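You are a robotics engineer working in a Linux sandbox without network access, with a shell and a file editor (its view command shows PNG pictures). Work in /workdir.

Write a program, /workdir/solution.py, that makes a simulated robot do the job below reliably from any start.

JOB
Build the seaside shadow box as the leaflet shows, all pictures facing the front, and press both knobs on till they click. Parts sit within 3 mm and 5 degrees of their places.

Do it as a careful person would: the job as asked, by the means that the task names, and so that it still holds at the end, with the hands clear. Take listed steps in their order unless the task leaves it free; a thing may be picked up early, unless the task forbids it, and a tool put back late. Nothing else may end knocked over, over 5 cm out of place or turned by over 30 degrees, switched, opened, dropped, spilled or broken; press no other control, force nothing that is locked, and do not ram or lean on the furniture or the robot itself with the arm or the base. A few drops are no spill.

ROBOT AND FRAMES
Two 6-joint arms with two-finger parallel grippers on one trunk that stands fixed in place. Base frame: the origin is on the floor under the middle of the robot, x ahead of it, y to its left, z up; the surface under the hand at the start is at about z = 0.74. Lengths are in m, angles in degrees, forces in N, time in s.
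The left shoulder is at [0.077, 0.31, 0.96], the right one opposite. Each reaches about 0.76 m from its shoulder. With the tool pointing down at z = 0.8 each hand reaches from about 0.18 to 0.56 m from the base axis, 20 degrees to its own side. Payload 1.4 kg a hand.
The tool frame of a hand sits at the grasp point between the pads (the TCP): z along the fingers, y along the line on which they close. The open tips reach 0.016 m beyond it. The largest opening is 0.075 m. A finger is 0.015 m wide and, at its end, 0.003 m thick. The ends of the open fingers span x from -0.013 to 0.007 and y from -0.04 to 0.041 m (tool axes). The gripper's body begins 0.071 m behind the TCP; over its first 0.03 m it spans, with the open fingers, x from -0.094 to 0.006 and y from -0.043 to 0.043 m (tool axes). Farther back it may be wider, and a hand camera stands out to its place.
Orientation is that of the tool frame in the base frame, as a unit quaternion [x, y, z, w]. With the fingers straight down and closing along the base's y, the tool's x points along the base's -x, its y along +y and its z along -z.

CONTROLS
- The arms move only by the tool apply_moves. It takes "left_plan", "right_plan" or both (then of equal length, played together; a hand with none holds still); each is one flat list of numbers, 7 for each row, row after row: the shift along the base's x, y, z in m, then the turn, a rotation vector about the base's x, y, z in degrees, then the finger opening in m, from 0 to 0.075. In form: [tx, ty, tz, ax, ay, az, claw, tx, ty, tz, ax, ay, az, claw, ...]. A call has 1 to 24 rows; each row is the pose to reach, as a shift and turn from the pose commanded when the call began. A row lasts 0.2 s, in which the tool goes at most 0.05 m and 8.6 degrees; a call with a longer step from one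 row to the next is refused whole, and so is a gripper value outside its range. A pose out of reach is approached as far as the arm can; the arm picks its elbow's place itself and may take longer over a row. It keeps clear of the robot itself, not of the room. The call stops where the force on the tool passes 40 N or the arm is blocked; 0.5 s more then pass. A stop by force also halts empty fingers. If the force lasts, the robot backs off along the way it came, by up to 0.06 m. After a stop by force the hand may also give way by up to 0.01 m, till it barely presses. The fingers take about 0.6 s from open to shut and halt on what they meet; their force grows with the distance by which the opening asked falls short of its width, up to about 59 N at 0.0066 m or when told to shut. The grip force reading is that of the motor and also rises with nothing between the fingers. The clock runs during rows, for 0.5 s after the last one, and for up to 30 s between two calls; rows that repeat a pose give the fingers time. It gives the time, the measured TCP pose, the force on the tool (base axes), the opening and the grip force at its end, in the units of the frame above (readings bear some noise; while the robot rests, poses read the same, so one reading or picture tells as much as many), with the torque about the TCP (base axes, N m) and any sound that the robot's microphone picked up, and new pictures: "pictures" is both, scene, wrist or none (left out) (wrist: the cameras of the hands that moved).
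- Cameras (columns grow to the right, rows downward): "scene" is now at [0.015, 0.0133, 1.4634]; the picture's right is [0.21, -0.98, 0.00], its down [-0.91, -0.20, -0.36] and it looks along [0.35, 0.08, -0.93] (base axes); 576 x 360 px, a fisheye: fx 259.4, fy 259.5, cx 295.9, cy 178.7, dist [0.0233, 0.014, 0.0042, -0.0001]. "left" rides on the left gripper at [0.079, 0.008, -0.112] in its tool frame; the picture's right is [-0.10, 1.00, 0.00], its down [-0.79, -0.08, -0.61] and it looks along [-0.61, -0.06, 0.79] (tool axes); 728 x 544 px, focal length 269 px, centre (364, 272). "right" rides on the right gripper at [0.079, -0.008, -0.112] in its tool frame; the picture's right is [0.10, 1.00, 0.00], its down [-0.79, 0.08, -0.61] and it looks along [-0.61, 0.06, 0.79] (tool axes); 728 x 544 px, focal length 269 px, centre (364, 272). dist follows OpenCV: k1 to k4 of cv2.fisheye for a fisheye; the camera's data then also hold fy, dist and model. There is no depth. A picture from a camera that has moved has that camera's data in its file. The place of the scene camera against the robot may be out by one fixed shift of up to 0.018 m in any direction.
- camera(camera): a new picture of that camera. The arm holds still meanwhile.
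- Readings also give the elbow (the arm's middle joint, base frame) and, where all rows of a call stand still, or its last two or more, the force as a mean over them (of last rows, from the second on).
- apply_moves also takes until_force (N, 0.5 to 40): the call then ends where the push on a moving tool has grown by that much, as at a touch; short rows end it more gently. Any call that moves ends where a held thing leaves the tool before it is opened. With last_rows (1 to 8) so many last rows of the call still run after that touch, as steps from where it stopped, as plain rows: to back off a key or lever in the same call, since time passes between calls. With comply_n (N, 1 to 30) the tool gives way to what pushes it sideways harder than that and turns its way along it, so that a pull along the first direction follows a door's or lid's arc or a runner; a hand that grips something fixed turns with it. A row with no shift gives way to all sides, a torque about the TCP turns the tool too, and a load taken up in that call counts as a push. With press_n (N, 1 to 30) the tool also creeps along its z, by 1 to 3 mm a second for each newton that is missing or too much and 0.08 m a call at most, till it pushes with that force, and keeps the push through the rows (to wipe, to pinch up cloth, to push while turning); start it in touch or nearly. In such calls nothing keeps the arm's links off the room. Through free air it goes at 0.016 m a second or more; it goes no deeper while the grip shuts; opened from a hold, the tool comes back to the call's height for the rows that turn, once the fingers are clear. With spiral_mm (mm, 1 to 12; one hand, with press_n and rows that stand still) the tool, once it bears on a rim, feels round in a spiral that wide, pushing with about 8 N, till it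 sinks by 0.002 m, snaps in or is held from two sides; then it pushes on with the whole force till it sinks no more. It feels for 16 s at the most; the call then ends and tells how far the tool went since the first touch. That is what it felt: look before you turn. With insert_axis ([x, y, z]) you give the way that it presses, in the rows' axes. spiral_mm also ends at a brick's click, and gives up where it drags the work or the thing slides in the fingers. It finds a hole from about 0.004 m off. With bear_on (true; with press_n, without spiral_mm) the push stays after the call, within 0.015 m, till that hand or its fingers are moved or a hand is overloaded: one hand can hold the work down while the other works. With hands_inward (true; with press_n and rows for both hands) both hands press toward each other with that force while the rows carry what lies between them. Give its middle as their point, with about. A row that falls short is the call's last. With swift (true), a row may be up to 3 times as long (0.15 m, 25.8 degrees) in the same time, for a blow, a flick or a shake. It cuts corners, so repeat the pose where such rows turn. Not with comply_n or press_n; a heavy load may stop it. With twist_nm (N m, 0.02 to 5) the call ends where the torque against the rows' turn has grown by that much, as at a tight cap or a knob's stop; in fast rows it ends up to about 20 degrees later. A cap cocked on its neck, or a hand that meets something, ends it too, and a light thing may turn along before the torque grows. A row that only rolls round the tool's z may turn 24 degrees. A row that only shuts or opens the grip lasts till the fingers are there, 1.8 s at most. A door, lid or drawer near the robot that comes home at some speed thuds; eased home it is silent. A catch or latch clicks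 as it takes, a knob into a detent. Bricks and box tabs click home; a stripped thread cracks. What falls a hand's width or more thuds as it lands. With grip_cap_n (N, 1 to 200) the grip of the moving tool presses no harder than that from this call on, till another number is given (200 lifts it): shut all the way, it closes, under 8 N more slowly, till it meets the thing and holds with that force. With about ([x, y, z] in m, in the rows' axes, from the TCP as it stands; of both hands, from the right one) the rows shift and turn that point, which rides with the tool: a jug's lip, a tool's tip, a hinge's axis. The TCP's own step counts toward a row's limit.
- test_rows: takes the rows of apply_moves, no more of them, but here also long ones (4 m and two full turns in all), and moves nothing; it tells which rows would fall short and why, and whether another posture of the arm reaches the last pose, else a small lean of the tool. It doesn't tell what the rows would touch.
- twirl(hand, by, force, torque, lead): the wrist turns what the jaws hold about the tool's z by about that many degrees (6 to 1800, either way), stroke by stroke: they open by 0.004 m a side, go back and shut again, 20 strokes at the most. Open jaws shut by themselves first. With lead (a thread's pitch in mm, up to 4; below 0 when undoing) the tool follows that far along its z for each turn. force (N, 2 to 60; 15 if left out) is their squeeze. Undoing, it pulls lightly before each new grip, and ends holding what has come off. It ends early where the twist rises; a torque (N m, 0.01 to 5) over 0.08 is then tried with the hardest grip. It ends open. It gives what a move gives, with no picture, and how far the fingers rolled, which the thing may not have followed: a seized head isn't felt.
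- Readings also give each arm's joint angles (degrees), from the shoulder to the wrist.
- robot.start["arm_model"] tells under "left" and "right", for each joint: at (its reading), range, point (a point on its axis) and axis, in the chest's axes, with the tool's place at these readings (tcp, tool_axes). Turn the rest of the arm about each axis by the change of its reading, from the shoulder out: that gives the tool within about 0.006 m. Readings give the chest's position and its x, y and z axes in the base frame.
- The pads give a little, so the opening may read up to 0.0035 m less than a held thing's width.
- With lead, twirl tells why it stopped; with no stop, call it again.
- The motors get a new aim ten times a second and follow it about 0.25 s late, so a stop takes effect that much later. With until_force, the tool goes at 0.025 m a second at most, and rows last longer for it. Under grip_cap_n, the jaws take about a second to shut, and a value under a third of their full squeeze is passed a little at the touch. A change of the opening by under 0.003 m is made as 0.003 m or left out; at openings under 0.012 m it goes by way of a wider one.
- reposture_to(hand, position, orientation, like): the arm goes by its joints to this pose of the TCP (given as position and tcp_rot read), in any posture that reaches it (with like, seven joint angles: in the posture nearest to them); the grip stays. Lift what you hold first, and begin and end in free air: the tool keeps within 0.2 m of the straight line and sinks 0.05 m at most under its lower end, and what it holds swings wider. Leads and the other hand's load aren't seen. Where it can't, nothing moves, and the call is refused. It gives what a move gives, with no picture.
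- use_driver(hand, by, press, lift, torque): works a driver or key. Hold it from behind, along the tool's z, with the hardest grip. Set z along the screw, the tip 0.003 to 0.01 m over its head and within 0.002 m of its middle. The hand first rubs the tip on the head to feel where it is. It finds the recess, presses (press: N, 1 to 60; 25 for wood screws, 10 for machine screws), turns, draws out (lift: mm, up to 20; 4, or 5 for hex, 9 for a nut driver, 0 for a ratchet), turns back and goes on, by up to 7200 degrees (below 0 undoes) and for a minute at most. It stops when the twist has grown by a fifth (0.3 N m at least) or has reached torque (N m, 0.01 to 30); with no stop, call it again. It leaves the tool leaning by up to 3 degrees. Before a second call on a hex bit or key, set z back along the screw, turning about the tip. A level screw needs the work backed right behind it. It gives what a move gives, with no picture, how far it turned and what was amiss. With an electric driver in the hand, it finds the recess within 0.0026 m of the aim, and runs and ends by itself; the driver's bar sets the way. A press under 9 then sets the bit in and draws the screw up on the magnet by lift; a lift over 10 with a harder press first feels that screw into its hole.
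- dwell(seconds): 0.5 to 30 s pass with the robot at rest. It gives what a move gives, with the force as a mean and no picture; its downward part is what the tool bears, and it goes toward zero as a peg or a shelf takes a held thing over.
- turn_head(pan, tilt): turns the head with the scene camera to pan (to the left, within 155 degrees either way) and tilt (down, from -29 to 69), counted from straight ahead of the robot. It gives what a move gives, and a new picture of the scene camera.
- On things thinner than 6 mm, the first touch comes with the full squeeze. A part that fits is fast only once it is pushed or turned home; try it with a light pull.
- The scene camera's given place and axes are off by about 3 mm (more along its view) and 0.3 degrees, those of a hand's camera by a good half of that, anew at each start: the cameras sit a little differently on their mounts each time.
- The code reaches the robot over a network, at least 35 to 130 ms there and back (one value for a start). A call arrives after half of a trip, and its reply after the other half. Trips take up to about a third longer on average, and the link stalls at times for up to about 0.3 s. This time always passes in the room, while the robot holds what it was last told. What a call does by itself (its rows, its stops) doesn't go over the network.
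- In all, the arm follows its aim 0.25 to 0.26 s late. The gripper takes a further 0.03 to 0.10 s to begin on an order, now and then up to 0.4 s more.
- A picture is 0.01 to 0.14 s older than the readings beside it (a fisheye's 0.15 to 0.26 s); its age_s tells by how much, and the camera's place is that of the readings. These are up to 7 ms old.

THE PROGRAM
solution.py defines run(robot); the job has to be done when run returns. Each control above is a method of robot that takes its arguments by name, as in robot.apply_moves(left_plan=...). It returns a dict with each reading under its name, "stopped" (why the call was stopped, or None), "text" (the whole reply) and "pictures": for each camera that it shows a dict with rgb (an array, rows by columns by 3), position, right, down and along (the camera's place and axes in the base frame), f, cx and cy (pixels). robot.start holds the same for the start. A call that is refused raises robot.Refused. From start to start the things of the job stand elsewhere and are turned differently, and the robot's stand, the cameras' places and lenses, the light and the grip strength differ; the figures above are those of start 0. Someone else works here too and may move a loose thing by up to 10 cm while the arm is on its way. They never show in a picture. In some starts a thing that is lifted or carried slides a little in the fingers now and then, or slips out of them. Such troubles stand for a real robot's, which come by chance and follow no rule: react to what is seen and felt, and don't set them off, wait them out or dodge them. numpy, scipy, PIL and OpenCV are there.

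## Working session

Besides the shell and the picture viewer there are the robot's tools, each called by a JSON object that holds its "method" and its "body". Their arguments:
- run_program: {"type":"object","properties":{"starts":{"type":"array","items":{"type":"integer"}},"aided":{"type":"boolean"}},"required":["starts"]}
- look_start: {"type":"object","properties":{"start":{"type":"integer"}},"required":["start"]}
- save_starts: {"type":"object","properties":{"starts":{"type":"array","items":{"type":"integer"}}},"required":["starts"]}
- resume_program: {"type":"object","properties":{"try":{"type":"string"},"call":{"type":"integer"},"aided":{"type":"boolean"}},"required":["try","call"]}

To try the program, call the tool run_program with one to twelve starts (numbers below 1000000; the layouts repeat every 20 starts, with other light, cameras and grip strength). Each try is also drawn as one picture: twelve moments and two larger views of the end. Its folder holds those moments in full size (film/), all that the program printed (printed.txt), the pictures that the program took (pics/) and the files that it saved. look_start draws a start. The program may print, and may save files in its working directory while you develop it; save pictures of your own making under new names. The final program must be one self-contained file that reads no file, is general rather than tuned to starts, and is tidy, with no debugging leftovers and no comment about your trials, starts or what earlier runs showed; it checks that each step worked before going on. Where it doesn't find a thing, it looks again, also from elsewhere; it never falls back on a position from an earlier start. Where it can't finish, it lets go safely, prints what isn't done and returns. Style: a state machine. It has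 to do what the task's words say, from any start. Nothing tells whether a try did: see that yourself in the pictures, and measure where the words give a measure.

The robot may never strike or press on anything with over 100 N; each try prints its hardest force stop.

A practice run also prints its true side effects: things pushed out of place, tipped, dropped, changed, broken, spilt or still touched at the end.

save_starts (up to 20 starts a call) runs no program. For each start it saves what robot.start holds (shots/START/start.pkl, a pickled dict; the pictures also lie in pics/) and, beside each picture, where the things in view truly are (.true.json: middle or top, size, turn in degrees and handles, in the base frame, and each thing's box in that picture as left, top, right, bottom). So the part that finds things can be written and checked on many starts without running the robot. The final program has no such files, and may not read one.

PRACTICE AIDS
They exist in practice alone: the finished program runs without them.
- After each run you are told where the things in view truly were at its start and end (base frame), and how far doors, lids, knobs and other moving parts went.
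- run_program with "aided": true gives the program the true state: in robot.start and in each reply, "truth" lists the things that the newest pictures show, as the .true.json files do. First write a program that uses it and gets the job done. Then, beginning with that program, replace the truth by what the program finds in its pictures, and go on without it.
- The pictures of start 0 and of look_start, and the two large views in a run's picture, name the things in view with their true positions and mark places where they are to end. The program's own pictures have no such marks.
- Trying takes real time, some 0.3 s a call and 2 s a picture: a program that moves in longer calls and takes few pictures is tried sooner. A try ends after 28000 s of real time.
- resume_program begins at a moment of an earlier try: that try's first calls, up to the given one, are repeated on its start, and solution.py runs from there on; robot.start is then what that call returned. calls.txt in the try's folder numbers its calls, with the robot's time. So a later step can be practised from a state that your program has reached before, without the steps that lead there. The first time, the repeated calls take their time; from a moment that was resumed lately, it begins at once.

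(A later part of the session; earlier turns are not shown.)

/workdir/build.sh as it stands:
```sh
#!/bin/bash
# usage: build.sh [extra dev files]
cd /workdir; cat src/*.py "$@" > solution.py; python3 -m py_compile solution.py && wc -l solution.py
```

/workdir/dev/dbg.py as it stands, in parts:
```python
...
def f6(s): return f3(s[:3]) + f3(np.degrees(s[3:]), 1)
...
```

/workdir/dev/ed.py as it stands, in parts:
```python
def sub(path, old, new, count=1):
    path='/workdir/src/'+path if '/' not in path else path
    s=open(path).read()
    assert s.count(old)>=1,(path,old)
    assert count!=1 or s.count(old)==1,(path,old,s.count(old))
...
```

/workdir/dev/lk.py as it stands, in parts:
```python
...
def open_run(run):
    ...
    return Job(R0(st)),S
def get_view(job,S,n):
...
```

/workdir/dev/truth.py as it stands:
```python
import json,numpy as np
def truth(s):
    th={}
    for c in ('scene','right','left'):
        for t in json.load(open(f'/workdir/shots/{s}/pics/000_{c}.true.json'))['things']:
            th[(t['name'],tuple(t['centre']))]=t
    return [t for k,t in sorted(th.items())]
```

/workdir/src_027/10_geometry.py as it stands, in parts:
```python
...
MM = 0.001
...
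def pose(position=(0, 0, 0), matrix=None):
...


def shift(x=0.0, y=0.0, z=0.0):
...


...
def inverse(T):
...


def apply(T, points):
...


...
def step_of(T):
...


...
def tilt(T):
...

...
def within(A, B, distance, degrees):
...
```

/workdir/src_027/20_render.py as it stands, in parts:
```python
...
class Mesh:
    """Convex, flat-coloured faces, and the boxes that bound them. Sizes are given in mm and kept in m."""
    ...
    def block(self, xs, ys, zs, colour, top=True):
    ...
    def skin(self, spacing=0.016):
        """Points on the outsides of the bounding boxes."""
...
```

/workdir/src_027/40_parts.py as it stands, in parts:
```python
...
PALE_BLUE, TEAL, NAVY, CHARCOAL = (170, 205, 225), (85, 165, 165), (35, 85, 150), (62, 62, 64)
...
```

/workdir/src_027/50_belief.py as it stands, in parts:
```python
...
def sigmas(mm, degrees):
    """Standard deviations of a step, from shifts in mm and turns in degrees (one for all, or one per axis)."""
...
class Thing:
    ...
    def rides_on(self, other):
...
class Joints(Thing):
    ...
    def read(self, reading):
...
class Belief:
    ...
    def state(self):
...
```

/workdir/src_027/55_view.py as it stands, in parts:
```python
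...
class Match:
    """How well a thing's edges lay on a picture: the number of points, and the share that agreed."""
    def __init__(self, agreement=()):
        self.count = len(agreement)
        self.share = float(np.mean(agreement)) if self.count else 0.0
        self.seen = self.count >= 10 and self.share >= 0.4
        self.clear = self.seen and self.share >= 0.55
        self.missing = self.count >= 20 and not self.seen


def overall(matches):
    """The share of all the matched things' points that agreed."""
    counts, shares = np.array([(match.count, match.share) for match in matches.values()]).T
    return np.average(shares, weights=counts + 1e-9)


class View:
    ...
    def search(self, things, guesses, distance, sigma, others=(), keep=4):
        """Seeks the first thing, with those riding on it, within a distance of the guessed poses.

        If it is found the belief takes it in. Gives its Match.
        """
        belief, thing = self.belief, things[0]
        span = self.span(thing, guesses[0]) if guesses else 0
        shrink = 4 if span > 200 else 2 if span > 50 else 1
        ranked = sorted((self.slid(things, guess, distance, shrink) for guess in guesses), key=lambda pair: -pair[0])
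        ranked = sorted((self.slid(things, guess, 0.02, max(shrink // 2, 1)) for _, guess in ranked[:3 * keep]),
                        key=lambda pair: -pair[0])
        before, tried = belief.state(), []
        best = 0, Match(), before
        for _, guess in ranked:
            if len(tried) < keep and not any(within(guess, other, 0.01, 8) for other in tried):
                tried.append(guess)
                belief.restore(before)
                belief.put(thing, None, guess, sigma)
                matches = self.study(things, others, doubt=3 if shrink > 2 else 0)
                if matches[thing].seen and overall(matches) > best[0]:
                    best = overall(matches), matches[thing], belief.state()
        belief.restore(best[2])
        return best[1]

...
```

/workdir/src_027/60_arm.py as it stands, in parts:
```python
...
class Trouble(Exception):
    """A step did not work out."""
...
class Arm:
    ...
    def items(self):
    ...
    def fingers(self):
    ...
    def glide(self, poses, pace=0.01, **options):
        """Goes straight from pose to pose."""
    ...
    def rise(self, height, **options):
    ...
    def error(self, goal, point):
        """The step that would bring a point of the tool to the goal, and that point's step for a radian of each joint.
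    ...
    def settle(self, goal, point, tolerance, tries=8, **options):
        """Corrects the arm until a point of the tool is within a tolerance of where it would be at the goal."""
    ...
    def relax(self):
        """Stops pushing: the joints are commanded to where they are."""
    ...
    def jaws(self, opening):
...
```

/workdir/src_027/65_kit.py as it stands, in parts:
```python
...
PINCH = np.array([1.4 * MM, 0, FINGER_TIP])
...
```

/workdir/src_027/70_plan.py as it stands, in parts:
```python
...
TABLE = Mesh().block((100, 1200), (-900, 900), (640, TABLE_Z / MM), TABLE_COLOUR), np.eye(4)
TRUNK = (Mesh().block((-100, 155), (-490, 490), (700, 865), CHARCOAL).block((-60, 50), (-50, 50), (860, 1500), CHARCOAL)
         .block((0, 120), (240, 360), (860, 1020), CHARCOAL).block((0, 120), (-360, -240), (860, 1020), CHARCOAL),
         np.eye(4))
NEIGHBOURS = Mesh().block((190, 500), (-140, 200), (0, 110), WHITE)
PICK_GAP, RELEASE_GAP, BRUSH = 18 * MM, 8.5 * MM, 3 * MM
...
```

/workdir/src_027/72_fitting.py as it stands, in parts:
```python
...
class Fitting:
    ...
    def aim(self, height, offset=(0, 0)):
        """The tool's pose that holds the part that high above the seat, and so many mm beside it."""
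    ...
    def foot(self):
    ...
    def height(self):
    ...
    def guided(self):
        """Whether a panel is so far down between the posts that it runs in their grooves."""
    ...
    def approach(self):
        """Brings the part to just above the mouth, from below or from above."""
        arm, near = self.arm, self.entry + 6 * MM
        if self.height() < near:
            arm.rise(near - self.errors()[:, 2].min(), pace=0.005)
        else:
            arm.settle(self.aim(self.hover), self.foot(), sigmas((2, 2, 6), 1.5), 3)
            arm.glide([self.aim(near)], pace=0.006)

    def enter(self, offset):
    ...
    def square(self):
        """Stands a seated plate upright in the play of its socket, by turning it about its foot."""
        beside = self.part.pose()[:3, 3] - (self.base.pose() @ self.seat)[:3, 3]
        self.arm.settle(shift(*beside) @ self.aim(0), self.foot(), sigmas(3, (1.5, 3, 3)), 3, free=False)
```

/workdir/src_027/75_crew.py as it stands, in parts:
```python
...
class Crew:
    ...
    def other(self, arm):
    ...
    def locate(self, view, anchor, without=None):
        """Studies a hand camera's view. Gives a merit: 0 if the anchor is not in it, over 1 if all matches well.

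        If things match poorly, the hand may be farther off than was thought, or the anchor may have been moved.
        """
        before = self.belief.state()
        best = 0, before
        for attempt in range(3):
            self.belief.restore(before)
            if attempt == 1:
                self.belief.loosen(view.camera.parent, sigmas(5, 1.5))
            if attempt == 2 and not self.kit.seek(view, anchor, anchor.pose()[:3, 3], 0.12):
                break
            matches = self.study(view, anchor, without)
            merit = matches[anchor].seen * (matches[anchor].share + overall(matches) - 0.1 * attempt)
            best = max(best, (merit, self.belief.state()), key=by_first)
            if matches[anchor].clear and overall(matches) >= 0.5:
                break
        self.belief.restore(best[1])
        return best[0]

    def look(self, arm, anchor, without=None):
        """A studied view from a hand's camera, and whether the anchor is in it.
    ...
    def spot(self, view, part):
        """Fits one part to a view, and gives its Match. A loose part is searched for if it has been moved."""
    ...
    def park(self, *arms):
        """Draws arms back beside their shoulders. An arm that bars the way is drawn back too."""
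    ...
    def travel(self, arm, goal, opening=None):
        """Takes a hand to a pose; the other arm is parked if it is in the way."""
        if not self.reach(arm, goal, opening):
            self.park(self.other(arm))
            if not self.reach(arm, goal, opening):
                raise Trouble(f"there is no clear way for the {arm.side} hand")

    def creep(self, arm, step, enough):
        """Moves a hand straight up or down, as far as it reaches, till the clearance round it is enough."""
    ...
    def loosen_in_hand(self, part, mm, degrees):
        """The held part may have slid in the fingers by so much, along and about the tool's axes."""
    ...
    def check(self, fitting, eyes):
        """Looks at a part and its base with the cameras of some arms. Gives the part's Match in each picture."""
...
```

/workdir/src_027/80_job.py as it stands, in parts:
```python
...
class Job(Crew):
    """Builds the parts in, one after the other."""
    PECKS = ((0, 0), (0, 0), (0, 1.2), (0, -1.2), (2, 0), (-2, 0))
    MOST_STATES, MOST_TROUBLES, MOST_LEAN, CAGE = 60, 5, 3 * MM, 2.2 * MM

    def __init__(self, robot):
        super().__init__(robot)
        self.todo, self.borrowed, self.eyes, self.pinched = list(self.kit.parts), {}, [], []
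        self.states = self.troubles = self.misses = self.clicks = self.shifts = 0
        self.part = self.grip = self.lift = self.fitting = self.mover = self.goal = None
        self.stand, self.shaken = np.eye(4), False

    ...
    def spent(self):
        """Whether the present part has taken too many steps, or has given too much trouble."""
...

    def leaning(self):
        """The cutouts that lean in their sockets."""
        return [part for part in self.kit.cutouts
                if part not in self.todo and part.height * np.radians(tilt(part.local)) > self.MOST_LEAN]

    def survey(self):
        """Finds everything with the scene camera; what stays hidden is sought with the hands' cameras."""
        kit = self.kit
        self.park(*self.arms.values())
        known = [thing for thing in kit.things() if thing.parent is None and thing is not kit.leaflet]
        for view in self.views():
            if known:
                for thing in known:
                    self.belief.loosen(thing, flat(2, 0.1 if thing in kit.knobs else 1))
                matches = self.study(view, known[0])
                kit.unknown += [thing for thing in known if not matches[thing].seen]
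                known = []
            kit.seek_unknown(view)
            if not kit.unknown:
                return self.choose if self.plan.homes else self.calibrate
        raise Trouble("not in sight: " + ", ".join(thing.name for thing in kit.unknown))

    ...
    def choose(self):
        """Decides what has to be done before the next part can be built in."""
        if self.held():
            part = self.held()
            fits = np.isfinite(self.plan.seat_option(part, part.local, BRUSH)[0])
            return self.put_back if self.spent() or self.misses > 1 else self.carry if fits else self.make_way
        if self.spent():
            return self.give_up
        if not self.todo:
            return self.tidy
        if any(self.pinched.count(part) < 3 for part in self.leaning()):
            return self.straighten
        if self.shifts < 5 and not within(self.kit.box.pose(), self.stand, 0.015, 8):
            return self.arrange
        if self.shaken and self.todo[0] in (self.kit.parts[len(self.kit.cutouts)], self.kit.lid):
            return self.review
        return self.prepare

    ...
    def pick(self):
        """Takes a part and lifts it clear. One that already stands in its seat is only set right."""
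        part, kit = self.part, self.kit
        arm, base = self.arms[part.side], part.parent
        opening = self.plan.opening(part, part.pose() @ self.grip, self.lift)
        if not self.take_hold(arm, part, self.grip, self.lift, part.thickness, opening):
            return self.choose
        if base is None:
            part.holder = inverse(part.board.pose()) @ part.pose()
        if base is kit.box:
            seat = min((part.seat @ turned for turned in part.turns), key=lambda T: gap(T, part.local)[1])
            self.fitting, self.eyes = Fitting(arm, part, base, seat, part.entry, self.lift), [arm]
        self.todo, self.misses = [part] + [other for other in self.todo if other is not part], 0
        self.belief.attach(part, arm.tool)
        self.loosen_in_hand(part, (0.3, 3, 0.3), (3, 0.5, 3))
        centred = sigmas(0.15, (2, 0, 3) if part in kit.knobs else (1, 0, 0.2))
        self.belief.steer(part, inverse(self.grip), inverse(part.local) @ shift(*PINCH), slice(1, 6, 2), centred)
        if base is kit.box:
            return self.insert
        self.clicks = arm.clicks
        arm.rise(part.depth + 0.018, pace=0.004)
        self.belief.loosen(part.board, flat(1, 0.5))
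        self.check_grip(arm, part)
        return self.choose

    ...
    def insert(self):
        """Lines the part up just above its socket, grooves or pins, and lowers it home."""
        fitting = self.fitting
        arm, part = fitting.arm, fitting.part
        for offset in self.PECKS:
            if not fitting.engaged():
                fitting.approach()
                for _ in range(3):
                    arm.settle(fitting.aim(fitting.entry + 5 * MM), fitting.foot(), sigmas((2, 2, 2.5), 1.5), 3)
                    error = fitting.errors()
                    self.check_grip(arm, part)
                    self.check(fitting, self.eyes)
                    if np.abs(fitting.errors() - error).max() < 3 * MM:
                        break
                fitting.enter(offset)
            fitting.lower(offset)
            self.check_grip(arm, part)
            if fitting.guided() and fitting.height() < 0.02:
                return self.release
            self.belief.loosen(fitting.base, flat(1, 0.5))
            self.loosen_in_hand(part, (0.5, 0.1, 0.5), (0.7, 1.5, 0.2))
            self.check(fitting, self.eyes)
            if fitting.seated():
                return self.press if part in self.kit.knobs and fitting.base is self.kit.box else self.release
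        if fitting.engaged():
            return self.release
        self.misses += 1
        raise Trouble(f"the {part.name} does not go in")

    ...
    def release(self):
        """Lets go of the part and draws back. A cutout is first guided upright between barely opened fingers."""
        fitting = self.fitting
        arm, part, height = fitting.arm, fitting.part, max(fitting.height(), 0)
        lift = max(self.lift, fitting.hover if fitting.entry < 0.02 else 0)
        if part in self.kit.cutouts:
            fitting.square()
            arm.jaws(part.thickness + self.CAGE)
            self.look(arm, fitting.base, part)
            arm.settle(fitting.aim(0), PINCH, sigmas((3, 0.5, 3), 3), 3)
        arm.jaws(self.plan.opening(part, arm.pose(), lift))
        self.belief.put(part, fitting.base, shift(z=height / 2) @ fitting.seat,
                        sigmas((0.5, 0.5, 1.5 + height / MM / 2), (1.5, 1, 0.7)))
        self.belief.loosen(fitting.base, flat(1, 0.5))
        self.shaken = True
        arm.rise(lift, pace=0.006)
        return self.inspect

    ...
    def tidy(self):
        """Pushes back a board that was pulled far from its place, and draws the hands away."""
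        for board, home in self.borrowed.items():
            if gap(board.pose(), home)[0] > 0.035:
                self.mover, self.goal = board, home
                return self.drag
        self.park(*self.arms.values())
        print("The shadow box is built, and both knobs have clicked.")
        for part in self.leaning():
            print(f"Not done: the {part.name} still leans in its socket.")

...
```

```bash
cd /workdir && cat > /tmp/e.py <<'EOF'
exec(open('/workdir/dev/ed.py').read())
J,C,F,P,V='src/80_job.py','src/75_crew.py','src/72_fitting.py','src/70_plan.py','src/55_view.py'
# A: release
sub(J,'''MOST_STATES, MOST_TROUBLES, MOST_LEAN, CAGE = 60, 5, 3 * MM, 2.2 * MM''','''MOST_STATES, MOST_TROUBLES, MOST_PINCHES = 60, 5, 5''')
sub(J,'''    def leaning(self):
        """The cutouts that lean in their sockets."""
        return [part for part in self.kit.cutouts
                if part not in self.todo and part.height * np.radians(tilt(part.local)) > self.MOST_LEAN]
''','''    def leaning(self, most=1.8 * MM):
        """The cutouts that lean in their sockets, so that their tops are off by more than a distance."""
        return [part for part in self.kit.cutouts
                if part not in self.todo and part.height * np.radians(tilt(part.local)) > most]
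''')
sub(J,'if any(self.pinched.count(part) < 3 for part in self.leaning()):','if any(self.pinched.count(part) < self.MOST_PINCHES for part in self.leaning()):')
sub(J,'for part in self.leaning():\n            print','for part in self.leaning(4 * MM):\n            print')
sub(J,'''A cutout is first guided upright between barely opened fingers."""''','''A cutout is first stood upright, with the strain taken off it."""''')
sub(J,'''            fitting.square()
            arm.jaws(part.thickness + self.CAGE)
            self.look(arm, fitting.base, part)
            arm.settle(fitting.aim(0), PINCH, sigmas((3, 0.5, 3), 3), 3)
''','''            fitting.square()
            arm.relax()
            self.check(fitting, [arm])
            fitting.square()
''')
sub(F,'sigmas(3, (1.5, 3, 3)), 3, free=False)','sigmas(3, (0.5, 3, 3)), 3, free=False)')
# trunk
sub(P,'''TRUNK = (Mesh().block((-100, 155), (-490, 490), (700, 865), CHARCOAL).block((-60, 50), (-50, 50), (860, 1500), CHARCOAL)
         .block((0, 120), (240, 360), (860, 1020), CHARCOAL).block((0, 120), (-360, -240), (860, 1020), CHARCOAL),
         np.eye(4))
''','''DECK_EDGE = 0.165  # the trunk's deck overhangs the table up to here
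TRUNK = (Mesh().block((-100, DECK_EDGE / MM), (-480, 480), (795, 862), CHARCOAL)
         .block((-60, 50), (-50, 50), (860, 1500), CHARCOAL).block((0, 120), (240, 360), (860, 1020), CHARCOAL)
         .block((0, 120), (-360, -240), (860, 1020), CHARCOAL), np.eye(4))
''')
sub(J,'''        if base is None:
            part.holder = inverse(part.board.pose()) @ part.pose()
''','''        forward = max(DECK_EDGE + 0.02 - apply(part.pose(), part.skin[:, :3])[:, 0].min(), 0) * (base is None)
        if base is None:
            part.holder = inverse(part.board.pose()) @ shift(x=forward) @ part.pose()
''')
sub(J,'''        arm.rise(part.depth + 0.018, pace=0.004)
''','''        arm.glide([shift(x, 0, part.depth + z) @ arm.pose() for x, z in ((0, 0.012), (forward, 0.018))], pace=0.004)
''')
sub(J,'''"""Takes a part and lifts it clear. One that already stands in its seat is only set right."""''','''"""Takes a part and lifts it clear, also of the deck. One that already stands in its seat is only set right."""''')
# put back
sub(J,'''            return self.put_back if self.spent() or self.misses > 1 else self.carry if fits else self.make_way
''','''            slid = not within(inverse(part.local), self.grip, 0.012, 8)
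            if self.spent() or self.misses > 1 or (slid and not fits):
                return self.put_back
            return self.carry if fits else self.make_way
''')
sub(J,'''            if fitting.guided() and fitting.height() < 0.02:
                return self.release
''','''            laid_down = fitting.base is not self.kit.box and not part.upright
            if (fitting.guided() or laid_down) and fitting.height() < 0.02:
                return self.release
''')
sub(J,'''            self.park(self.other(arm))
            self.check(fitting, self.eyes)
        return within''','''            self.park(self.other(arm))
            if self.check(fitting, self.eyes)[0].missing and not part.upright and fitting.base is self.kit.box:
                self.misses += 1
                raise Trouble(f"the {part.name} is not seen in the fingers")
        return within''')
sub(F,'''            arm.glide([self.aim(near)], pace=0.006)
''','''            if np.abs(arm.error(self.aim(self.hover), self.foot())[0][:3]).max() > 0.012:
                raise Trouble(f"something is in the way of the {self.part.name}")
            arm.glide([self.aim(near)], pace=0.006)
''')
# B: pooled match
sub(V,'''        self.count = len(agreement)
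''','''        self.agreement, self.count = agreement, len(agreement)
''')
sub(V,'''def overall(matches):
    """The share of all the matched things' points that agreed."""
    counts, shares = np.array([(match.count, match.share) for match in matches.values()]).T
    return np.average(shares, weights=counts + 1e-9)
''','''def pooled(matches):
    return Match(np.concatenate([match.agreement for match in matches]))


def overall(matches):
    """The share of all the matched things' points that agreed."""
    return pooled(matches.values()).share


def witnessed(matches, thing):
    """A thing's Match. If it lies in deep shadow, the things that ride on it may tell better that it is there."""
    together = pooled([match for other, match in matches.items() if other.rides_on(thing)])
    return together if together.share > matches[thing].share and matches[thing].share > 0.15 else matches[thing]
''')
sub(V,'''                if matches[thing].seen and overall(matches) > best[0]:
                    best = overall(matches), matches[thing], belief.state()
''','''                if witnessed(matches, thing).seen and overall(matches) > best[0]:
                    best = overall(matches), witnessed(matches, thing), belief.state()
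''')
sub(C,'''            merit = matches[anchor].seen * (matches[anchor].share + overall(matches) - 0.1 * attempt)
            best = max(best, (merit, self.belief.state()), key=by_first)
            if matches[anchor].clear and overall(matches) >= 0.5:
''','''            match = witnessed(matches, anchor)
            merit = match.seen * (match.share + overall(matches) - 0.1 * attempt)
            best = max(best, (merit, self.belief.state()), key=by_first)
            if match.clear and overall(matches) >= 0.5:
''')
sub(J,'if not matches[thing].seen]','if not witnessed(matches, thing).seen]')
EOF
python3 /tmp/e.py; grep -n -B3 -A12 "LOST" runs/027_start59/log.txt | cut -c1-220 | head -60; grep -n "LOST" runs/027_start44/log.txt | cut -c1-260 | head
```

```text
33-  22   89   look#7L box  500:0.03:0.86/500:0.03:0.85/500:0.93:0.90 d2.7 (-18.8 -85.1 0.4)(-0.4 -0.5 4.1) err(1 -4 -1) y0.4 t0/0 
34-  23   92   wait
35-  24   97   seek box False (0.585 0.054 0.740) -89 err(85 -22 -1) y-3.4 t0/0
36:  24   97   look#8L box LOST 500:0.04:0.85/500:0.03:0.85 d2.7 (0.0 0.0 0.0)(0.0 0.0 0.0) err(85 -22 -1) y-3.4 t0/0 BAD:box 500:0.03
37-  24   97 TROUBLE the box is not in sight
38-  24   97 STATE recover surf 
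39-  25  100   jaws 34.4 (-0.4 0.2 -0.6)(-0.1 -0.1 0.1) F(-2.5 0.7 -0.2) T(0.00 0.04 0.01)
40-  26  101   glide (-1.0 0.9 -0.9)(-0.0 0.0 0.1) w34.4 F(-5.0 2.1 -1.6) T(-0.06 -0.01 0.00)
41-  27  102   jaws 75.0 (1.1 -0.6 0.5)(0.0 0.3 -0.0) F(0.9 -0.9 0.3) T(-0.07 -0.02 0.00)
42-  27  102 STATE survey surf 
43-  29  109   reach left (0.186 0.480 0.990) (-1.6 0.6 -1.2)(-0.1 0.5 -0.0) q (-55 -1 103 78 89 3) off (0.4 0.0 0.0 -0.7 1.2 -3.2) w34.4
44-  30  114   seek box True (0.500 0.072 0.740) -85 err(0 -4 -1) y0.5 t0/0
45-  30  114 STATE arrange surf 
46-  30  116 STATE drag surf box (0.500 0.072) -85 -> (0.365 0.030) -90
47-  32  128   reach left (0.440 0.146 0.878) (0.4 0.8 0.1)(0.3 0.5 0.0) q (26 38 77 66 88 -56) off (0.4 0.0 0.0 -0.7 1.2 -3.2) w34.4
48-  33  129   look#10L box  500:0.93:0.96 d3.7 (-0.4 -0.9 0.1)(-0.2 -0.0 -0.2) err(0 -4 -1) y0.4 t0/0 
636: 496 1452   look#131R box LOST 500:0.38:0.71/500:0.38:0.70 d2.6 (0.0 0.0 0.0)(0.0 0.0 0.0) err(1 -2 0) y-0.3 t0/0 BAD:box 500:0.38
639: 498 1458   look#132R box LOST 500:0.36:0.69/500:0.36:0.70 d2.6 (0.0 0.0 0.0)(0.0 0.0 0.0) err(1 -2 0) y-0.3 t0/0 BAD:box 500:0.36
649: 507 1488   look#134R box LOST 500:0.39:0.75/500:0.37:0.75 d4.7 (0.0 0.0 0.0)(0.0 0.0 0.0) err(1 -1 0) y-0.1 t0/0 BAD:box 500:0.37,lighthouse 204:0.38
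664: 511 1513   look#136R box LOST 500:0.31:0.68/500:0.28:0.68 d3.2 (0.0 0.0 0.0)(0.0 0.0 0.0) err(1 -1 0) y-0.2 t0/0 BAD:box 500:0.28,beach huts 163:0.38
667: 513 1519   look#137R box LOST 500:0.28:0.68/500:0.27:0.66 d3.2 (0.0 0.0 0.0)(0.0 0.0 0.0) err(1 -1 0) y-0.2 t0/0 BAD:box 500:0.27,beach huts 163:0.36
677: 522 1547   look#139R box LOST 500:0.35:0.67/500:0.36:0.65 d5.4 (0.0 0.0 0.0)(0.0 0.0 0.0) err(2 -1 0) y-0.4 t0/0 BAD:box 500:0.36,beach huts 163:0.36
680: 524 1553   look#140R box LOST 500:0.29:0.65/500:0.29:0.65 d5.4 (0.0 0.0 0.0)(0.0 0.0 0.0) err(2 -1 0) y-0.4 t0/0 BAD:box 500:0.29,beach huts 160:0.40
691: 534 1583   look#142R box LOST 500:0.36:0.67/500:0.33:0.66 d6.5 (0.0 0.0 0.0)(0.0 0.0 0.0) err(2 -1 0) y-0.3 t0/0 BAD:box 500:0.33
694: 536 1589   look#143R box LOST 500:0.36:0.66/500:0.35:0.65 d6.5 (0.0 0.0 0.0)(0.0 0.0 0.0) err(2 -1 0) y-0.3 t0/0 BAD:box 500:0.35,beach huts 165:0.32
705: 546 1618   look#145R box LOST 500:0.35:0.66/500:0.35:0.66 d7.4 (0.0 0.0 0.0)(0.0 0.0 0.0) err(2 -1 0) y-0.4 t0/0 BAD:box 500:0.35
```

```bash
cd /workdir && cat dev/load.py | head -20; ./build.sh dev/dbg.py && cat > /tmp/t.py <<'EOF'
import sys
exec(open('/workdir/dev/lk.py').read().split("if __name__")[0])
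import time
job,S=open_run('027_start47')
for n in (153,159,151):
  for deg in (0,10,16):
    v,main=get_view(job,S,n)
    lid=job.kit.lid
    r=job.locate(v,*main[0][1])
    job.loosen_in_hand(lid,(1,0.05,1),(0.3,deg,0.1))
    t=time.time();m=job.spot(v,lid)
    print(n,deg,round(r,2),m.count,round(m.share,2),'tilt',tilt(lid.pose()).round(1),round(time.time()-t,1))
for run,ns in (('027_start47',(147,148)),('027_start44',(131,132,136,137,140,145))):
    job,S=open_run(run)
    for n in ns:
        v,main=get_view(job,S,n);p=job.kit.box.pose()
        print(run,n,job.locate(v,*main[0][1]),f6(step_of(inverse(p)@job.kit.box.pose())))
EOF
python3 /tmp/t.py
```

```text
import sys,pickle,time,glob,os
sys.path.insert(0,'/workdir');sys.path.insert(0,'/workdir/dev')
for f in sorted(glob.glob('/workdir/src/*.py')): exec(compile(open(f).read(),f,'exec'))
from mont import mont,zoom
from truth import truth
np.set_printoptions(precision=2,suppress=True,linewidth=200)
def overlay(P,cam,items,s=1):
    lens=P.lens.scaled(s);col,own,near=render(items,cam,lens,2)
    im=cv2.resize(P.rgb,(lens.width,lens.height),interpolation=cv2.INTER_CUBIC)
    e=cv2.Canny(col,30,60)>0;im[e]=(im[e]*0.35+np.array([0,255,0])*0.65).astype(np.uint8);return im
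def shot(s): return pickle.load(open(f'/workdir/shots/{s}/start.pkl','rb'))
2867 solution.py
153 0 1.84 500 0.05 tilt 1.6 0.2
153 10 1.84 500 0.07 tilt 1.6 0.4
153 16 1.84 500 0.38 tilt 1.6 0.6
159 0 1.37 500 0.28 tilt 3.5 0.4
159 10 1.37 500 0.65 tilt 19.8 0.5
159 16 1.37 500 0.64 tilt 19.7 0.7
151 0 1.35 500 0.86 tilt 19.4 0.4
151 10 1.35 500 0.84 tilt 19.5 0.5
151 16 1.35 500 0.85 tilt 19.5 0.7
027_start47 147 1.2769259051233406 (-0.0 0.0 0.0)(0.0 0.0 -0.0)
027_start47 148 1.287419199591201 (-0.0 0.0 0.0)(0.0 0.0 -0.0)
027_start44 131 1.3529855748033839 (-0.1 -0.1 0.0)(-0.0 -0.0 -0.1)
027_start44 132 1.3232247239031607 (0.0 -0.2 0.0)(-0.0 0.0 -0.0)
027_start44 136 1.3163841551142392 (-0.3 -0.4 -0.0)(-0.0 0.0 -0.0)
027_start44 137 1.3034707630235012 (-0.3 -0.4 -0.0)(-0.0 0.0 -0.0)
027_start44 140 1.2529234835004668 (-0.4 -0.1 0.0)(-0.0 -0.0 0.0)
027_start44 145 1.2733458934432251 (-0.6 -0.3 0.0)(-0.0 -0.0 -0.0)
```

```bash
cd /workdir && cat > /tmp/e.py <<'EOF'
exec(open('/workdir/dev/ed.py').read())
J='src/80_job.py'
sub(J,'''            if self.check(fitting, self.eyes)[0].missing and not part.upright and fitting.base is self.kit.box:
                self.misses += 1
                raise Trouble(f"the {part.name} is not seen in the fingers")
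''','''            if self.check(fitting, self.eyes)[0].missing and not part.upright:
                self.loosen_in_hand(part, (aside, 0.05, aside), (0.3, 14, 0.1))
                if self.check(fitting, self.eyes)[0].missing and fitting.base is self.kit.box:
                    self.misses += 1
                    raise Trouble(f"the {part.name} is not seen in the fingers")
''')
EOF
python3 /tmp/e.py; ./build.sh dev/dbg.py; awk 'length>120' src/*.py; cat dev/pl.py | head -40; (time python3 dev/pl.py 0,1,2,3,4,5,6,7,8,9 > /tmp/pl_a.txt 2>&1 &  python3 dev/pl.py 10,11,12,13,14,15,16,17,18,19 > /tmp/pl_b.txt 2>&1; wait); cat /tmp/pl_a.txt /tmp/pl_b.txt | cut -c1-250
```

```text
2869 solution.py
exec(open('/workdir/dev/load.py').read())
class R: pass
def setup(s):
    rb=R();rb.start=shot(s);belief=Belief();arms={k:Arm(rb,belief,k) for k in('left','right')};kit=Kit(belief)
    T={}
    for t in truth(s):T.setdefault(t['name'],[]).append(t)
    def lp(t,z=0.74): return shift(t['centre'][0],t['centre'][1],z)@turn('z',t['yaw'])
    kit.box.local=lp(T['shadow box frame'][0])
    kit.boards['left'].local=lp(T['big wheel cutout'][0])@at(-15,-10);kit.boards['right'].local=lp(T['sky panel'][0])@at(30,-115)
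    kit.lid.local=lp(T['top frame'][0],T['top frame'][0]['centre'][2]-0.014)
    for k,t in zip(kit.knobs,T['corner knob']):k.local=lp(t,0.747)
    b=kit.box.local;mid=(kit.boards['left'].local+kit.boards['right'].local)/2
    kit.leaflet.local=shift(max(mid[0,3]+0.18,b[0,3]+0.11),mid[1,3],0.74)@turn('z',-90)
    kit.unknown=[]
    pl=Planner(kit,arms);pl.homes={b:b.pose() for b in kit.boards.values()}
    for a,sg in zip(arms.values(),(1,-1)):
        g=shift(0.186,0.48*sg,0.99)@turn('z',55*sg)@DOWN;a.joints.read(g)
    return kit,arms,pl
def fmt(T): return '(%.2f,%.2f,%.0f)'%(T[0,3],T[1,3],heading(T))
def drag(pl,thing,goal):
    for k in range(4):
        tr=pl.track(thing,goal);h=pl.haul(thing,tr)
        if not h: print(' NOHAUL',end='');return
        print(' [%s %s t%.0f n%d room%.0f]'%(thing.name[:3],h[0].side[0],h[2]*1000,h[3],pl.floor(thing).clearance(thing,tr).min()*1000),end='')
        thing.local=tr[h[3]-1]
        if h[3]==len(tr):break
    print('->'+fmt(thing.local),end='')
if __name__=='__main__':
  LOOK=len(sys.argv)>2
  for s in map(int,sys.argv[1].split(',')):
    t0=time.time();kit,arms,pl=setup(s);print('==',s,fmt(kit.box.local),end=' ')
    stand=np.eye(4);shifts=0
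    for i,part in enumerate(kit.parts):
        for it in range(7):
            g=None
            if shifts<5 and not within(kit.box.pose(),stand,0.015,8):
                stand=kit.box.pose();t1=time.time();goal=pl.box_goal(kit.parts[i:],3+2*shifts+len(kit.with_riders(kit.box)));print(' ARR%.0fs'%(time.time()-t1),end='')
                if goal is not None: shifts+=1;drag(pl,kit.box,goal)
                continue
            if np.isinf(pl.pick_costs(part,6.5).min()):
== 0 (0.36,-0.12,119)  ARR5s [box r t16 n37 room32]->(0.33,-0.04,38) ARR2s sur(0,-15,s16,o24/24) bea(0,0,s30,o24/12) boa(0,0,s28,o24/24) wav(0,0,s29,o24/8) pie(-12,0,s32,o24/8) lig(0,-15,s32,o24/18) big(0,0,s28,o24/24) lef(0,-15,s21,o24/24) rig(0,-15
== 1 (0.53,-0.14,-23)  ARR4s [box r t16 n37 room28]->(0.40,-0.07,0) ARR1s sur(0,-30,s22,o24/24) bea(0,-15,s27,o24/12) boa(0,-30,s26,o24/24) wav(0,-15,s21,o24/8) pie(-12,-15,s37,o24/12) lig(0,-30,s38,o24/24) big(0,-15,s26,o24/24) pull30 [cut l t11 n37
== 2 (0.38,-0.08,-69)  ARR4s [box r t16 n37 room24]->(0.32,-0.07,15) ARR2s sur(0,-15,s16,o24/24) bea(0,0,s25,o24/12) boa(0,-15,s28,o24/18) wav(0,0,s14,o24/8) pie(-12,0,s30,o24/12) lig(0,-15,s31,o24/18) big(0,-15,s30,o24/24) lef(0,-15,s22,o24/24) rig(
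== 3 (0.44,-0.12,-64)  ARR5s [box r t16 n37 room20]->(0.31,-0.07,0) ARR2s sur(0,-15,s25,o24/24) bea(0,0,s27,o24/12) boa(0,-15,s34,o24/18) wav(0,-15,s41,o24/8) pie(-12,0,s31,o24/12) lig(0,-15,s35,o24/18) big(0,-15,s35,o24/24) lef(0,-15,s24,o24/24) rig
== 4 (0.46,0.09,-83)  ARR5s [box l t16 n37 room25]->(0.34,0.08,-105) ARR2s sur(0,-15,s39,o24/24) bea(0,-15,s40,o24/12) boa(0,0,s39,o24/8) wav(0,0,s12,o24/8) pie(-12,0,s20,o24/8) lig(0,0,s30,o24/12) big(0,0,s13,o24/24) lef(0,0,s12,o24/24) rig(0,-15,s2
== 5 (0.42,-0.07,174)  ARR5s [box r t16 n37 room32]->(0.33,-0.04,-142) ARR2s sur(0,-15,s26,o24/24) bea(0,0,s28,o24/12) boa(0,0,s31,o24/24) wav(0,0,s27,o24/8) pie(-12,0,s24,o24/8) lig(0,-15,s24,o24/18) big(0,0,s15,o24/24) lef(0,-15,s20,o24/24) rig(0,-
== 6 (0.51,-0.17,33)  ARR4s [box r t16 n37 room20]->(0.38,-0.09,0) ARR1s sur(0,-30,s21,o24/24) bea(0,-15,s28,o24/12) boa(0,-30,s27,o24/24) wav(0,-15,s23,o24/8) pie(-12,-15,s36,o24/12) lig(0,-30,s40,o24/24) big(0,-15,s26,o24/24) pull30 [cut l t11 n37 
== 7 (0.39,-0.06,139)  ARR5s [box l t16 n37 room20]->(0.33,-0.04,38) ARR2s sur(0,-15,s15,o24/24) bea(0,0,s29,o24/12) boa(0,0,s27,o24/8) wav(0,0,s27,o24/8) pie(-12,0,s31,o24/8) lig(0,0,s29,o24/12) big(0,0,s27,o24/24) lef(0,-15,s21,o24/24) rig(0,-15,s2
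== 8 (0.47,0.07,-93)  ARR5s [box l t16 n37 room20]->(0.37,0.04,-120) ARR2s sur(18,-15,s14,o24/24) bea(0,0,s39,o24/12) boa(0,0,s19,o24/24) wav(0,0,s25,o24/8) pie(-12,0,s31,o24/8) lig(0,0,s24,o24/12) big(0,0,s21,o24/24) lef(0,-15,s26,o24/24) rig(0,-15,
== 9 (0.46,-0.01,-132)  ARR6s [box r t16 n37 room37]->(0.37,0.01,-135) ARR3s sur(0,-30,s22,o24/24) bea(0,0,s27,o24/12) boa(0,0,s32,o24/24) wav(0,0,s28,o24/8) pie(-12,0,s25,o24/8) lig(0,0,s24,o24/12) big(0,0,s16,o24/24) lef(0,-15,s21,o24/24) rig(0,-15
== 10 (0.47,-0.10,57)  ARR4s [box r t16 n37 room24]->(0.39,-0.03,8) ARR1s sur(0,-15,s18,o24/24) bea(0,0,s22,o24/12) boa(0,-15,s22,o24/18) wav(0,-15,s35,o24/8) pie(-12,0,s28,o24/12) lig(0,-15,s31,o24/18) big(0,-15,s32,o24/24) pull20 [cut l t11 n37 roo
== 11 (0.48,-0.04,-143)  ARR5s [box r t16 n37 room24]->(0.36,-0.03,-128) ARR2s sur(0,-15,s28,o24/24) bea(0,-15,s33,o24/12) boa(0,-15,s34,o24/18) wav(0,0,s24,o24/8) pie(-12,0,s23,o24/12) lig(0,0,s14,o24/12) big(0,0,s12,o24/24) lef(0,-15,s21,o24/24) ri
== 12 (0.50,-0.00,-161)  ARR6s [box r t16 n37 room12]->(0.38,0.01,-135) ARR3s sur(0,-15,s25,o24/24) bea(0,0,s27,o24/12) boa(0,0,s31,o24/24) wav(0,0,s27,o24/8) pie(-12,0,s24,o24/8) lig(0,0,s23,o24/12) big(0,0,s15,o24/24) lef(0,-15,s20,o24/24) rig(0,-1
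== 13 (0.45,0.07,-158)  ARR4s [box l t16 n37 room28]->(0.33,0.04,-180) ARR2s sur(0,-30,s37,o24/24) bea(0,-15,s51,o24/12) boa(0,0,s40,o24/24) wav(0,0,s36,o24/8) pie(-12,-15,s44,o24/12) lig(0,0,s34,o24/24) big(0,0,s22,o24/24) lef(0,-15,s13,o24/24) rig(
== 14 (0.46,-0.13,50)  ARR4s [box r t16 n37 room32]->(0.36,-0.06,30) ARR2s sur(0,-30,s10,o24/24) bea(0,0,s22,o24/12) boa(0,-15,s23,o24/18) wav(0,0,s23,o24/8) pie(-12,0,s27,o24/12) lig(0,-15,s27,o24/18) big(0,0,s22,o24/24) lef(0,-15,s17,o24/24) rig(0,
== 15 (0.51,-0.03,-19)  ARR4s [box r t16 n37 room20]->(0.40,-0.01,60) ARR1s sur(0,-30,s15,o24/24) bea(0,-15,s11,o24/12) boa(0,0,s22,o24/24) wav(0,0,s20,o24/8) pie(-12,0,s22,o24/8) lig(0,0,s27,o24/12) big(0,0,s22,o24/24) lef(0,-30,s38,o24/24) pull20 [
== 16 (0.49,-0.03,-92)  ARR5s [box r t16 n37 room36]->(0.36,-0.01,-120) ARR3s sur(0,-15,s32,o24/24) bea(0,-15,s39,o24/12) boa(0,-15,s38,o24/18) wav(0,0,s19,o24/8) pie(-12,0,s25,o24/8) lig(0,0,s17,o24/12) big(0,0,s18,o24/24) lef(0,-15,s24,o24/24) rig(
== 17 (0.46,-0.07,-120)  ARR4s [box r t16 n37 room20]->(0.34,-0.06,-120) ARR2s sur(0,-15,s32,o24/24) bea(0,-15,s39,o24/12) boa(0,-15,s36,o24/18) wav(0,0,s12,o24/8) pie(-12,0,s22,o24/12) lig(0,-15,s22,o24/18) big(0,0,s12,o24/24) lef(0,-15,s22,o24/24) 
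== 18 (0.37,-0.02,-5)  ARR6s sur(0,-15,s30,o24/24) bea(0,0,s27,o24/12) boa(0,-15,s36,o24/18) wav(0,-15,s44,o24/8) pie(-12,0,s29,o24/12) lig(0,-15,s36,o24/18) big(0,-15,s37,o24/24) lef(0,-15,s23,o24/24) rig(0,-45,s33,o24/18) sky(0,-30,s26,o24/8) pan(0
== 19 (0.58,0.06,-89)  ARR5s [box l t16 n37 room36]->(0.37,0.05,-90) ARR2s sur(0,-15,s42,o24/24) bea(0,0,s39,o24/12) boa(0,-15,s47,o24/18) wav(0,-15,s48,o24/8) pie(-12,0,s34,o24/12) lig(0,0,s19,o24/12) big(0,-15,s32,o24/24) pull30 [cut l t11 n37 room
real	1m33.502s
user	1m32.645s
sys	0m0.410s
```

```bash
cd /workdir && cat /tmp/pl_a.txt /tmp/pl_b.txt | awk '{n=split($0,a," "); s=""; for(i=n-9;i<=n;i++) s=s" "a[i]; print $2, s}' | cut -c1-220; grep -c "FAIL\|NOHAUL\|NONE" /tmp/pl_a.txt /tmp/pl_b.txt; cp -r src src_033
```

```text
0  lig(0,-15,s32,o24/18) big(0,0,s28,o24/24) lef(0,-15,s21,o24/24) rig(0,-15,s21,o24/24) sky(0,-15,s27,o24/8) pan(0,-15,s28,o24/24) top(0,0,s20,o24/24) fro(0,0,s31,o24/24) bac(0,0,s15,o24/24) 10s
1  r t8 n37 room56]->(0.46,-0.44,-83) sky(0,-30,s35,o24/8) pan(0,-15,s26,o24/24) top(0,0,s15,o24/24) fro(0,0,s31,o24/24) bac(0,-30,s53,o24/24) 8s
2  lig(0,-15,s31,o24/18) big(0,-15,s30,o24/24) lef(0,-15,s22,o24/24) rig(0,-30,s35,o24/18) sky(0,-15,s25,o24/8) pan(0,0,s13,o24/24) top(0,0,s25,o24/24) fro(0,0,s31,o24/24) bac(0,0,s19,o24/24) 8s
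3  lig(0,-15,s35,o24/18) big(0,-15,s35,o24/24) lef(0,-15,s24,o24/24) rig(0,-30,s27,o24/18) sky(0,-15,s21,o24/8) pan(0,0,s14,o24/24) top(0,0,s25,o24/24) fro(0,0,s31,o24/24) bac(0,0,s18,o24/24) 9s
4  lig(0,0,s30,o24/12) big(0,0,s13,o24/24) lef(0,0,s12,o24/24) rig(0,-15,s23,o24/24) sky(0,-30,s35,o24/8) pan(0,-15,s18,o24/24) top(0,-15,s28,o24/24) fro(0,-30,s41,o24/24) bac(0,0,s21,o24/24) 9s
5  lig(0,-15,s24,o24/18) big(0,0,s15,o24/24) lef(0,-15,s20,o24/24) rig(0,-15,s21,o24/24) sky(0,-15,s28,o24/8) pan(0,-15,s26,o24/24) top(0,0,s20,o24/24) fro(0,0,s15,o24/24) bac(0,0,s31,o24/24) 10s
6  r t8 n37 room48]->(0.45,-0.44,-88) sky(0,-30,s37,o24/8) pan(0,-15,s27,o24/24) top(0,0,s19,o24/24) fro(0,0,s31,o24/24) bac(0,0,s11,o24/24) 8s
7  lig(0,0,s29,o24/12) big(0,0,s27,o24/24) lef(0,-15,s21,o24/24) rig(0,-15,s20,o24/24) sky(0,-15,s27,o24/8) pan(0,-15,s28,o24/24) top(0,0,s20,o24/24) fro(0,0,s31,o24/24) bac(0,0,s15,o24/24) 10s
8  lig(0,0,s24,o24/12) big(0,0,s21,o24/24) lef(0,-15,s26,o24/24) rig(0,-15,s21,o24/24) sky(0,-30,s40,o24/8) pan(0,-15,s19,o24/24) top(0,-15,s31,o24/24) fro(0,-30,s40,o24/24) bac(0,0,s24,o24/24) 9s
9  lig(0,0,s24,o24/12) big(0,0,s16,o24/24) lef(0,-15,s21,o24/24) rig(0,-15,s22,o24/24) sky(0,-15,s20,o24/8) pan(0,-15,s20,o24/24) top(0,-15,s34,o24/24) fro(0,15,s12,o24/24) bac(0,0,s26,o24/24) 12s
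10  n37 room24]->(0.46,0.20,-89) lef(0,-30,s43,o24/24) rig(0,-30,s12,o24/18) sky(0,-45,s50,o24/8) pan(0,-15,s25,o24/24) top(-12,-30,s48,o24/24) fro(0,0,s30,o24/24) bac(0,-30,s50,o24/24) 8s
11  lig(0,0,s14,o24/12) big(0,0,s12,o24/24) lef(0,-15,s21,o24/24) rig(0,-15,s13,o24/24) sky(0,-15,s23,o24/8) pan(0,-15,s26,o24/24) top(0,0,s15,o24/24) fro(0,0,s12,o24/24) bac(-0,0,s28,o24/24) 9s
12  lig(0,0,s23,o24/12) big(0,0,s15,o24/24) lef(0,-15,s20,o24/24) rig(0,-15,s21,o24/24) sky(0,-15,s20,o24/8) pan(0,-15,s20,o24/24) top(0,-15,s35,o24/24) fro(0,15,s12,o24/24) bac(-0,0,s27,o24/24) 11s
13  lig(0,0,s34,o24/24) big(0,0,s22,o24/24) lef(0,-15,s13,o24/24) rig(0,-15,s28,o24/24) sky(0,-15,s22,o24/8) pan(0,-30,s21,o24/24) top(0,0,s13,o24/24) fro(0,15,s10,o24/24) bac(0,0,s29,o24/24) 9s
14  lig(0,-15,s27,o24/18) big(0,0,s22,o24/24) lef(0,-15,s17,o24/24) rig(0,-30,s39,o24/18) sky(0,-15,s25,o24/8) pan(0,-15,s27,o24/24) top(0,0,s18,o24/24) fro(0,0,s30,o24/24) bac(0,0,s12,o24/24) 8s
15  r t8 n37 room32]->(0.43,-0.33,-90) sky(0,-15,s22,o24/8) pan(0,-15,s13,o24/24) top(0,-15,s33,o24/24) fro(0,0,s24,o24/24) bac(0,-30,s53,o24/24) 8s
16  lig(0,0,s17,o24/12) big(0,0,s18,o24/24) lef(0,-15,s24,o24/24) rig(0,-15,s15,o24/24) sky(0,-15,s19,o24/8) pan(0,-15,s25,o24/24) top(0,0,s12,o24/24) fro(0,0,s10,o24/24) bac(0,0,s27,o24/24) 11s
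17  lig(0,-15,s22,o24/18) big(0,0,s12,o24/24) lef(0,-15,s22,o24/24) rig(0,-30,s35,o24/24) sky(0,-15,s25,o24/8) pan(0,0,s9,o24/24) top(0,0,s21,o24/24) fro(0,0,s19,o24/24) bac(0,0,s29,o24/24) 9s
18  lig(0,-15,s36,o24/18) big(0,-15,s37,o24/24) lef(0,-15,s23,o24/24) rig(0,-45,s33,o24/18) sky(0,-30,s26,o24/8) pan(0,-15,s23,o24/24) top(0,0,s15,o24/24) fro(0,0,s30,o24/24) bac(-0,-30,s52,o24/24) 9s
19  r t8 n37 room84]->(0.44,-0.26,-92) sky(0,-30,s14,o24/8) pan(0,-15,s18,o24/24) top(0,-15,s24,o24/24) fro(0,-30,s53,o24/24) bac(0,0,s15,o24/24) 9s
/tmp/pl_a.txt:0
/tmp/pl_b.txt:0
```

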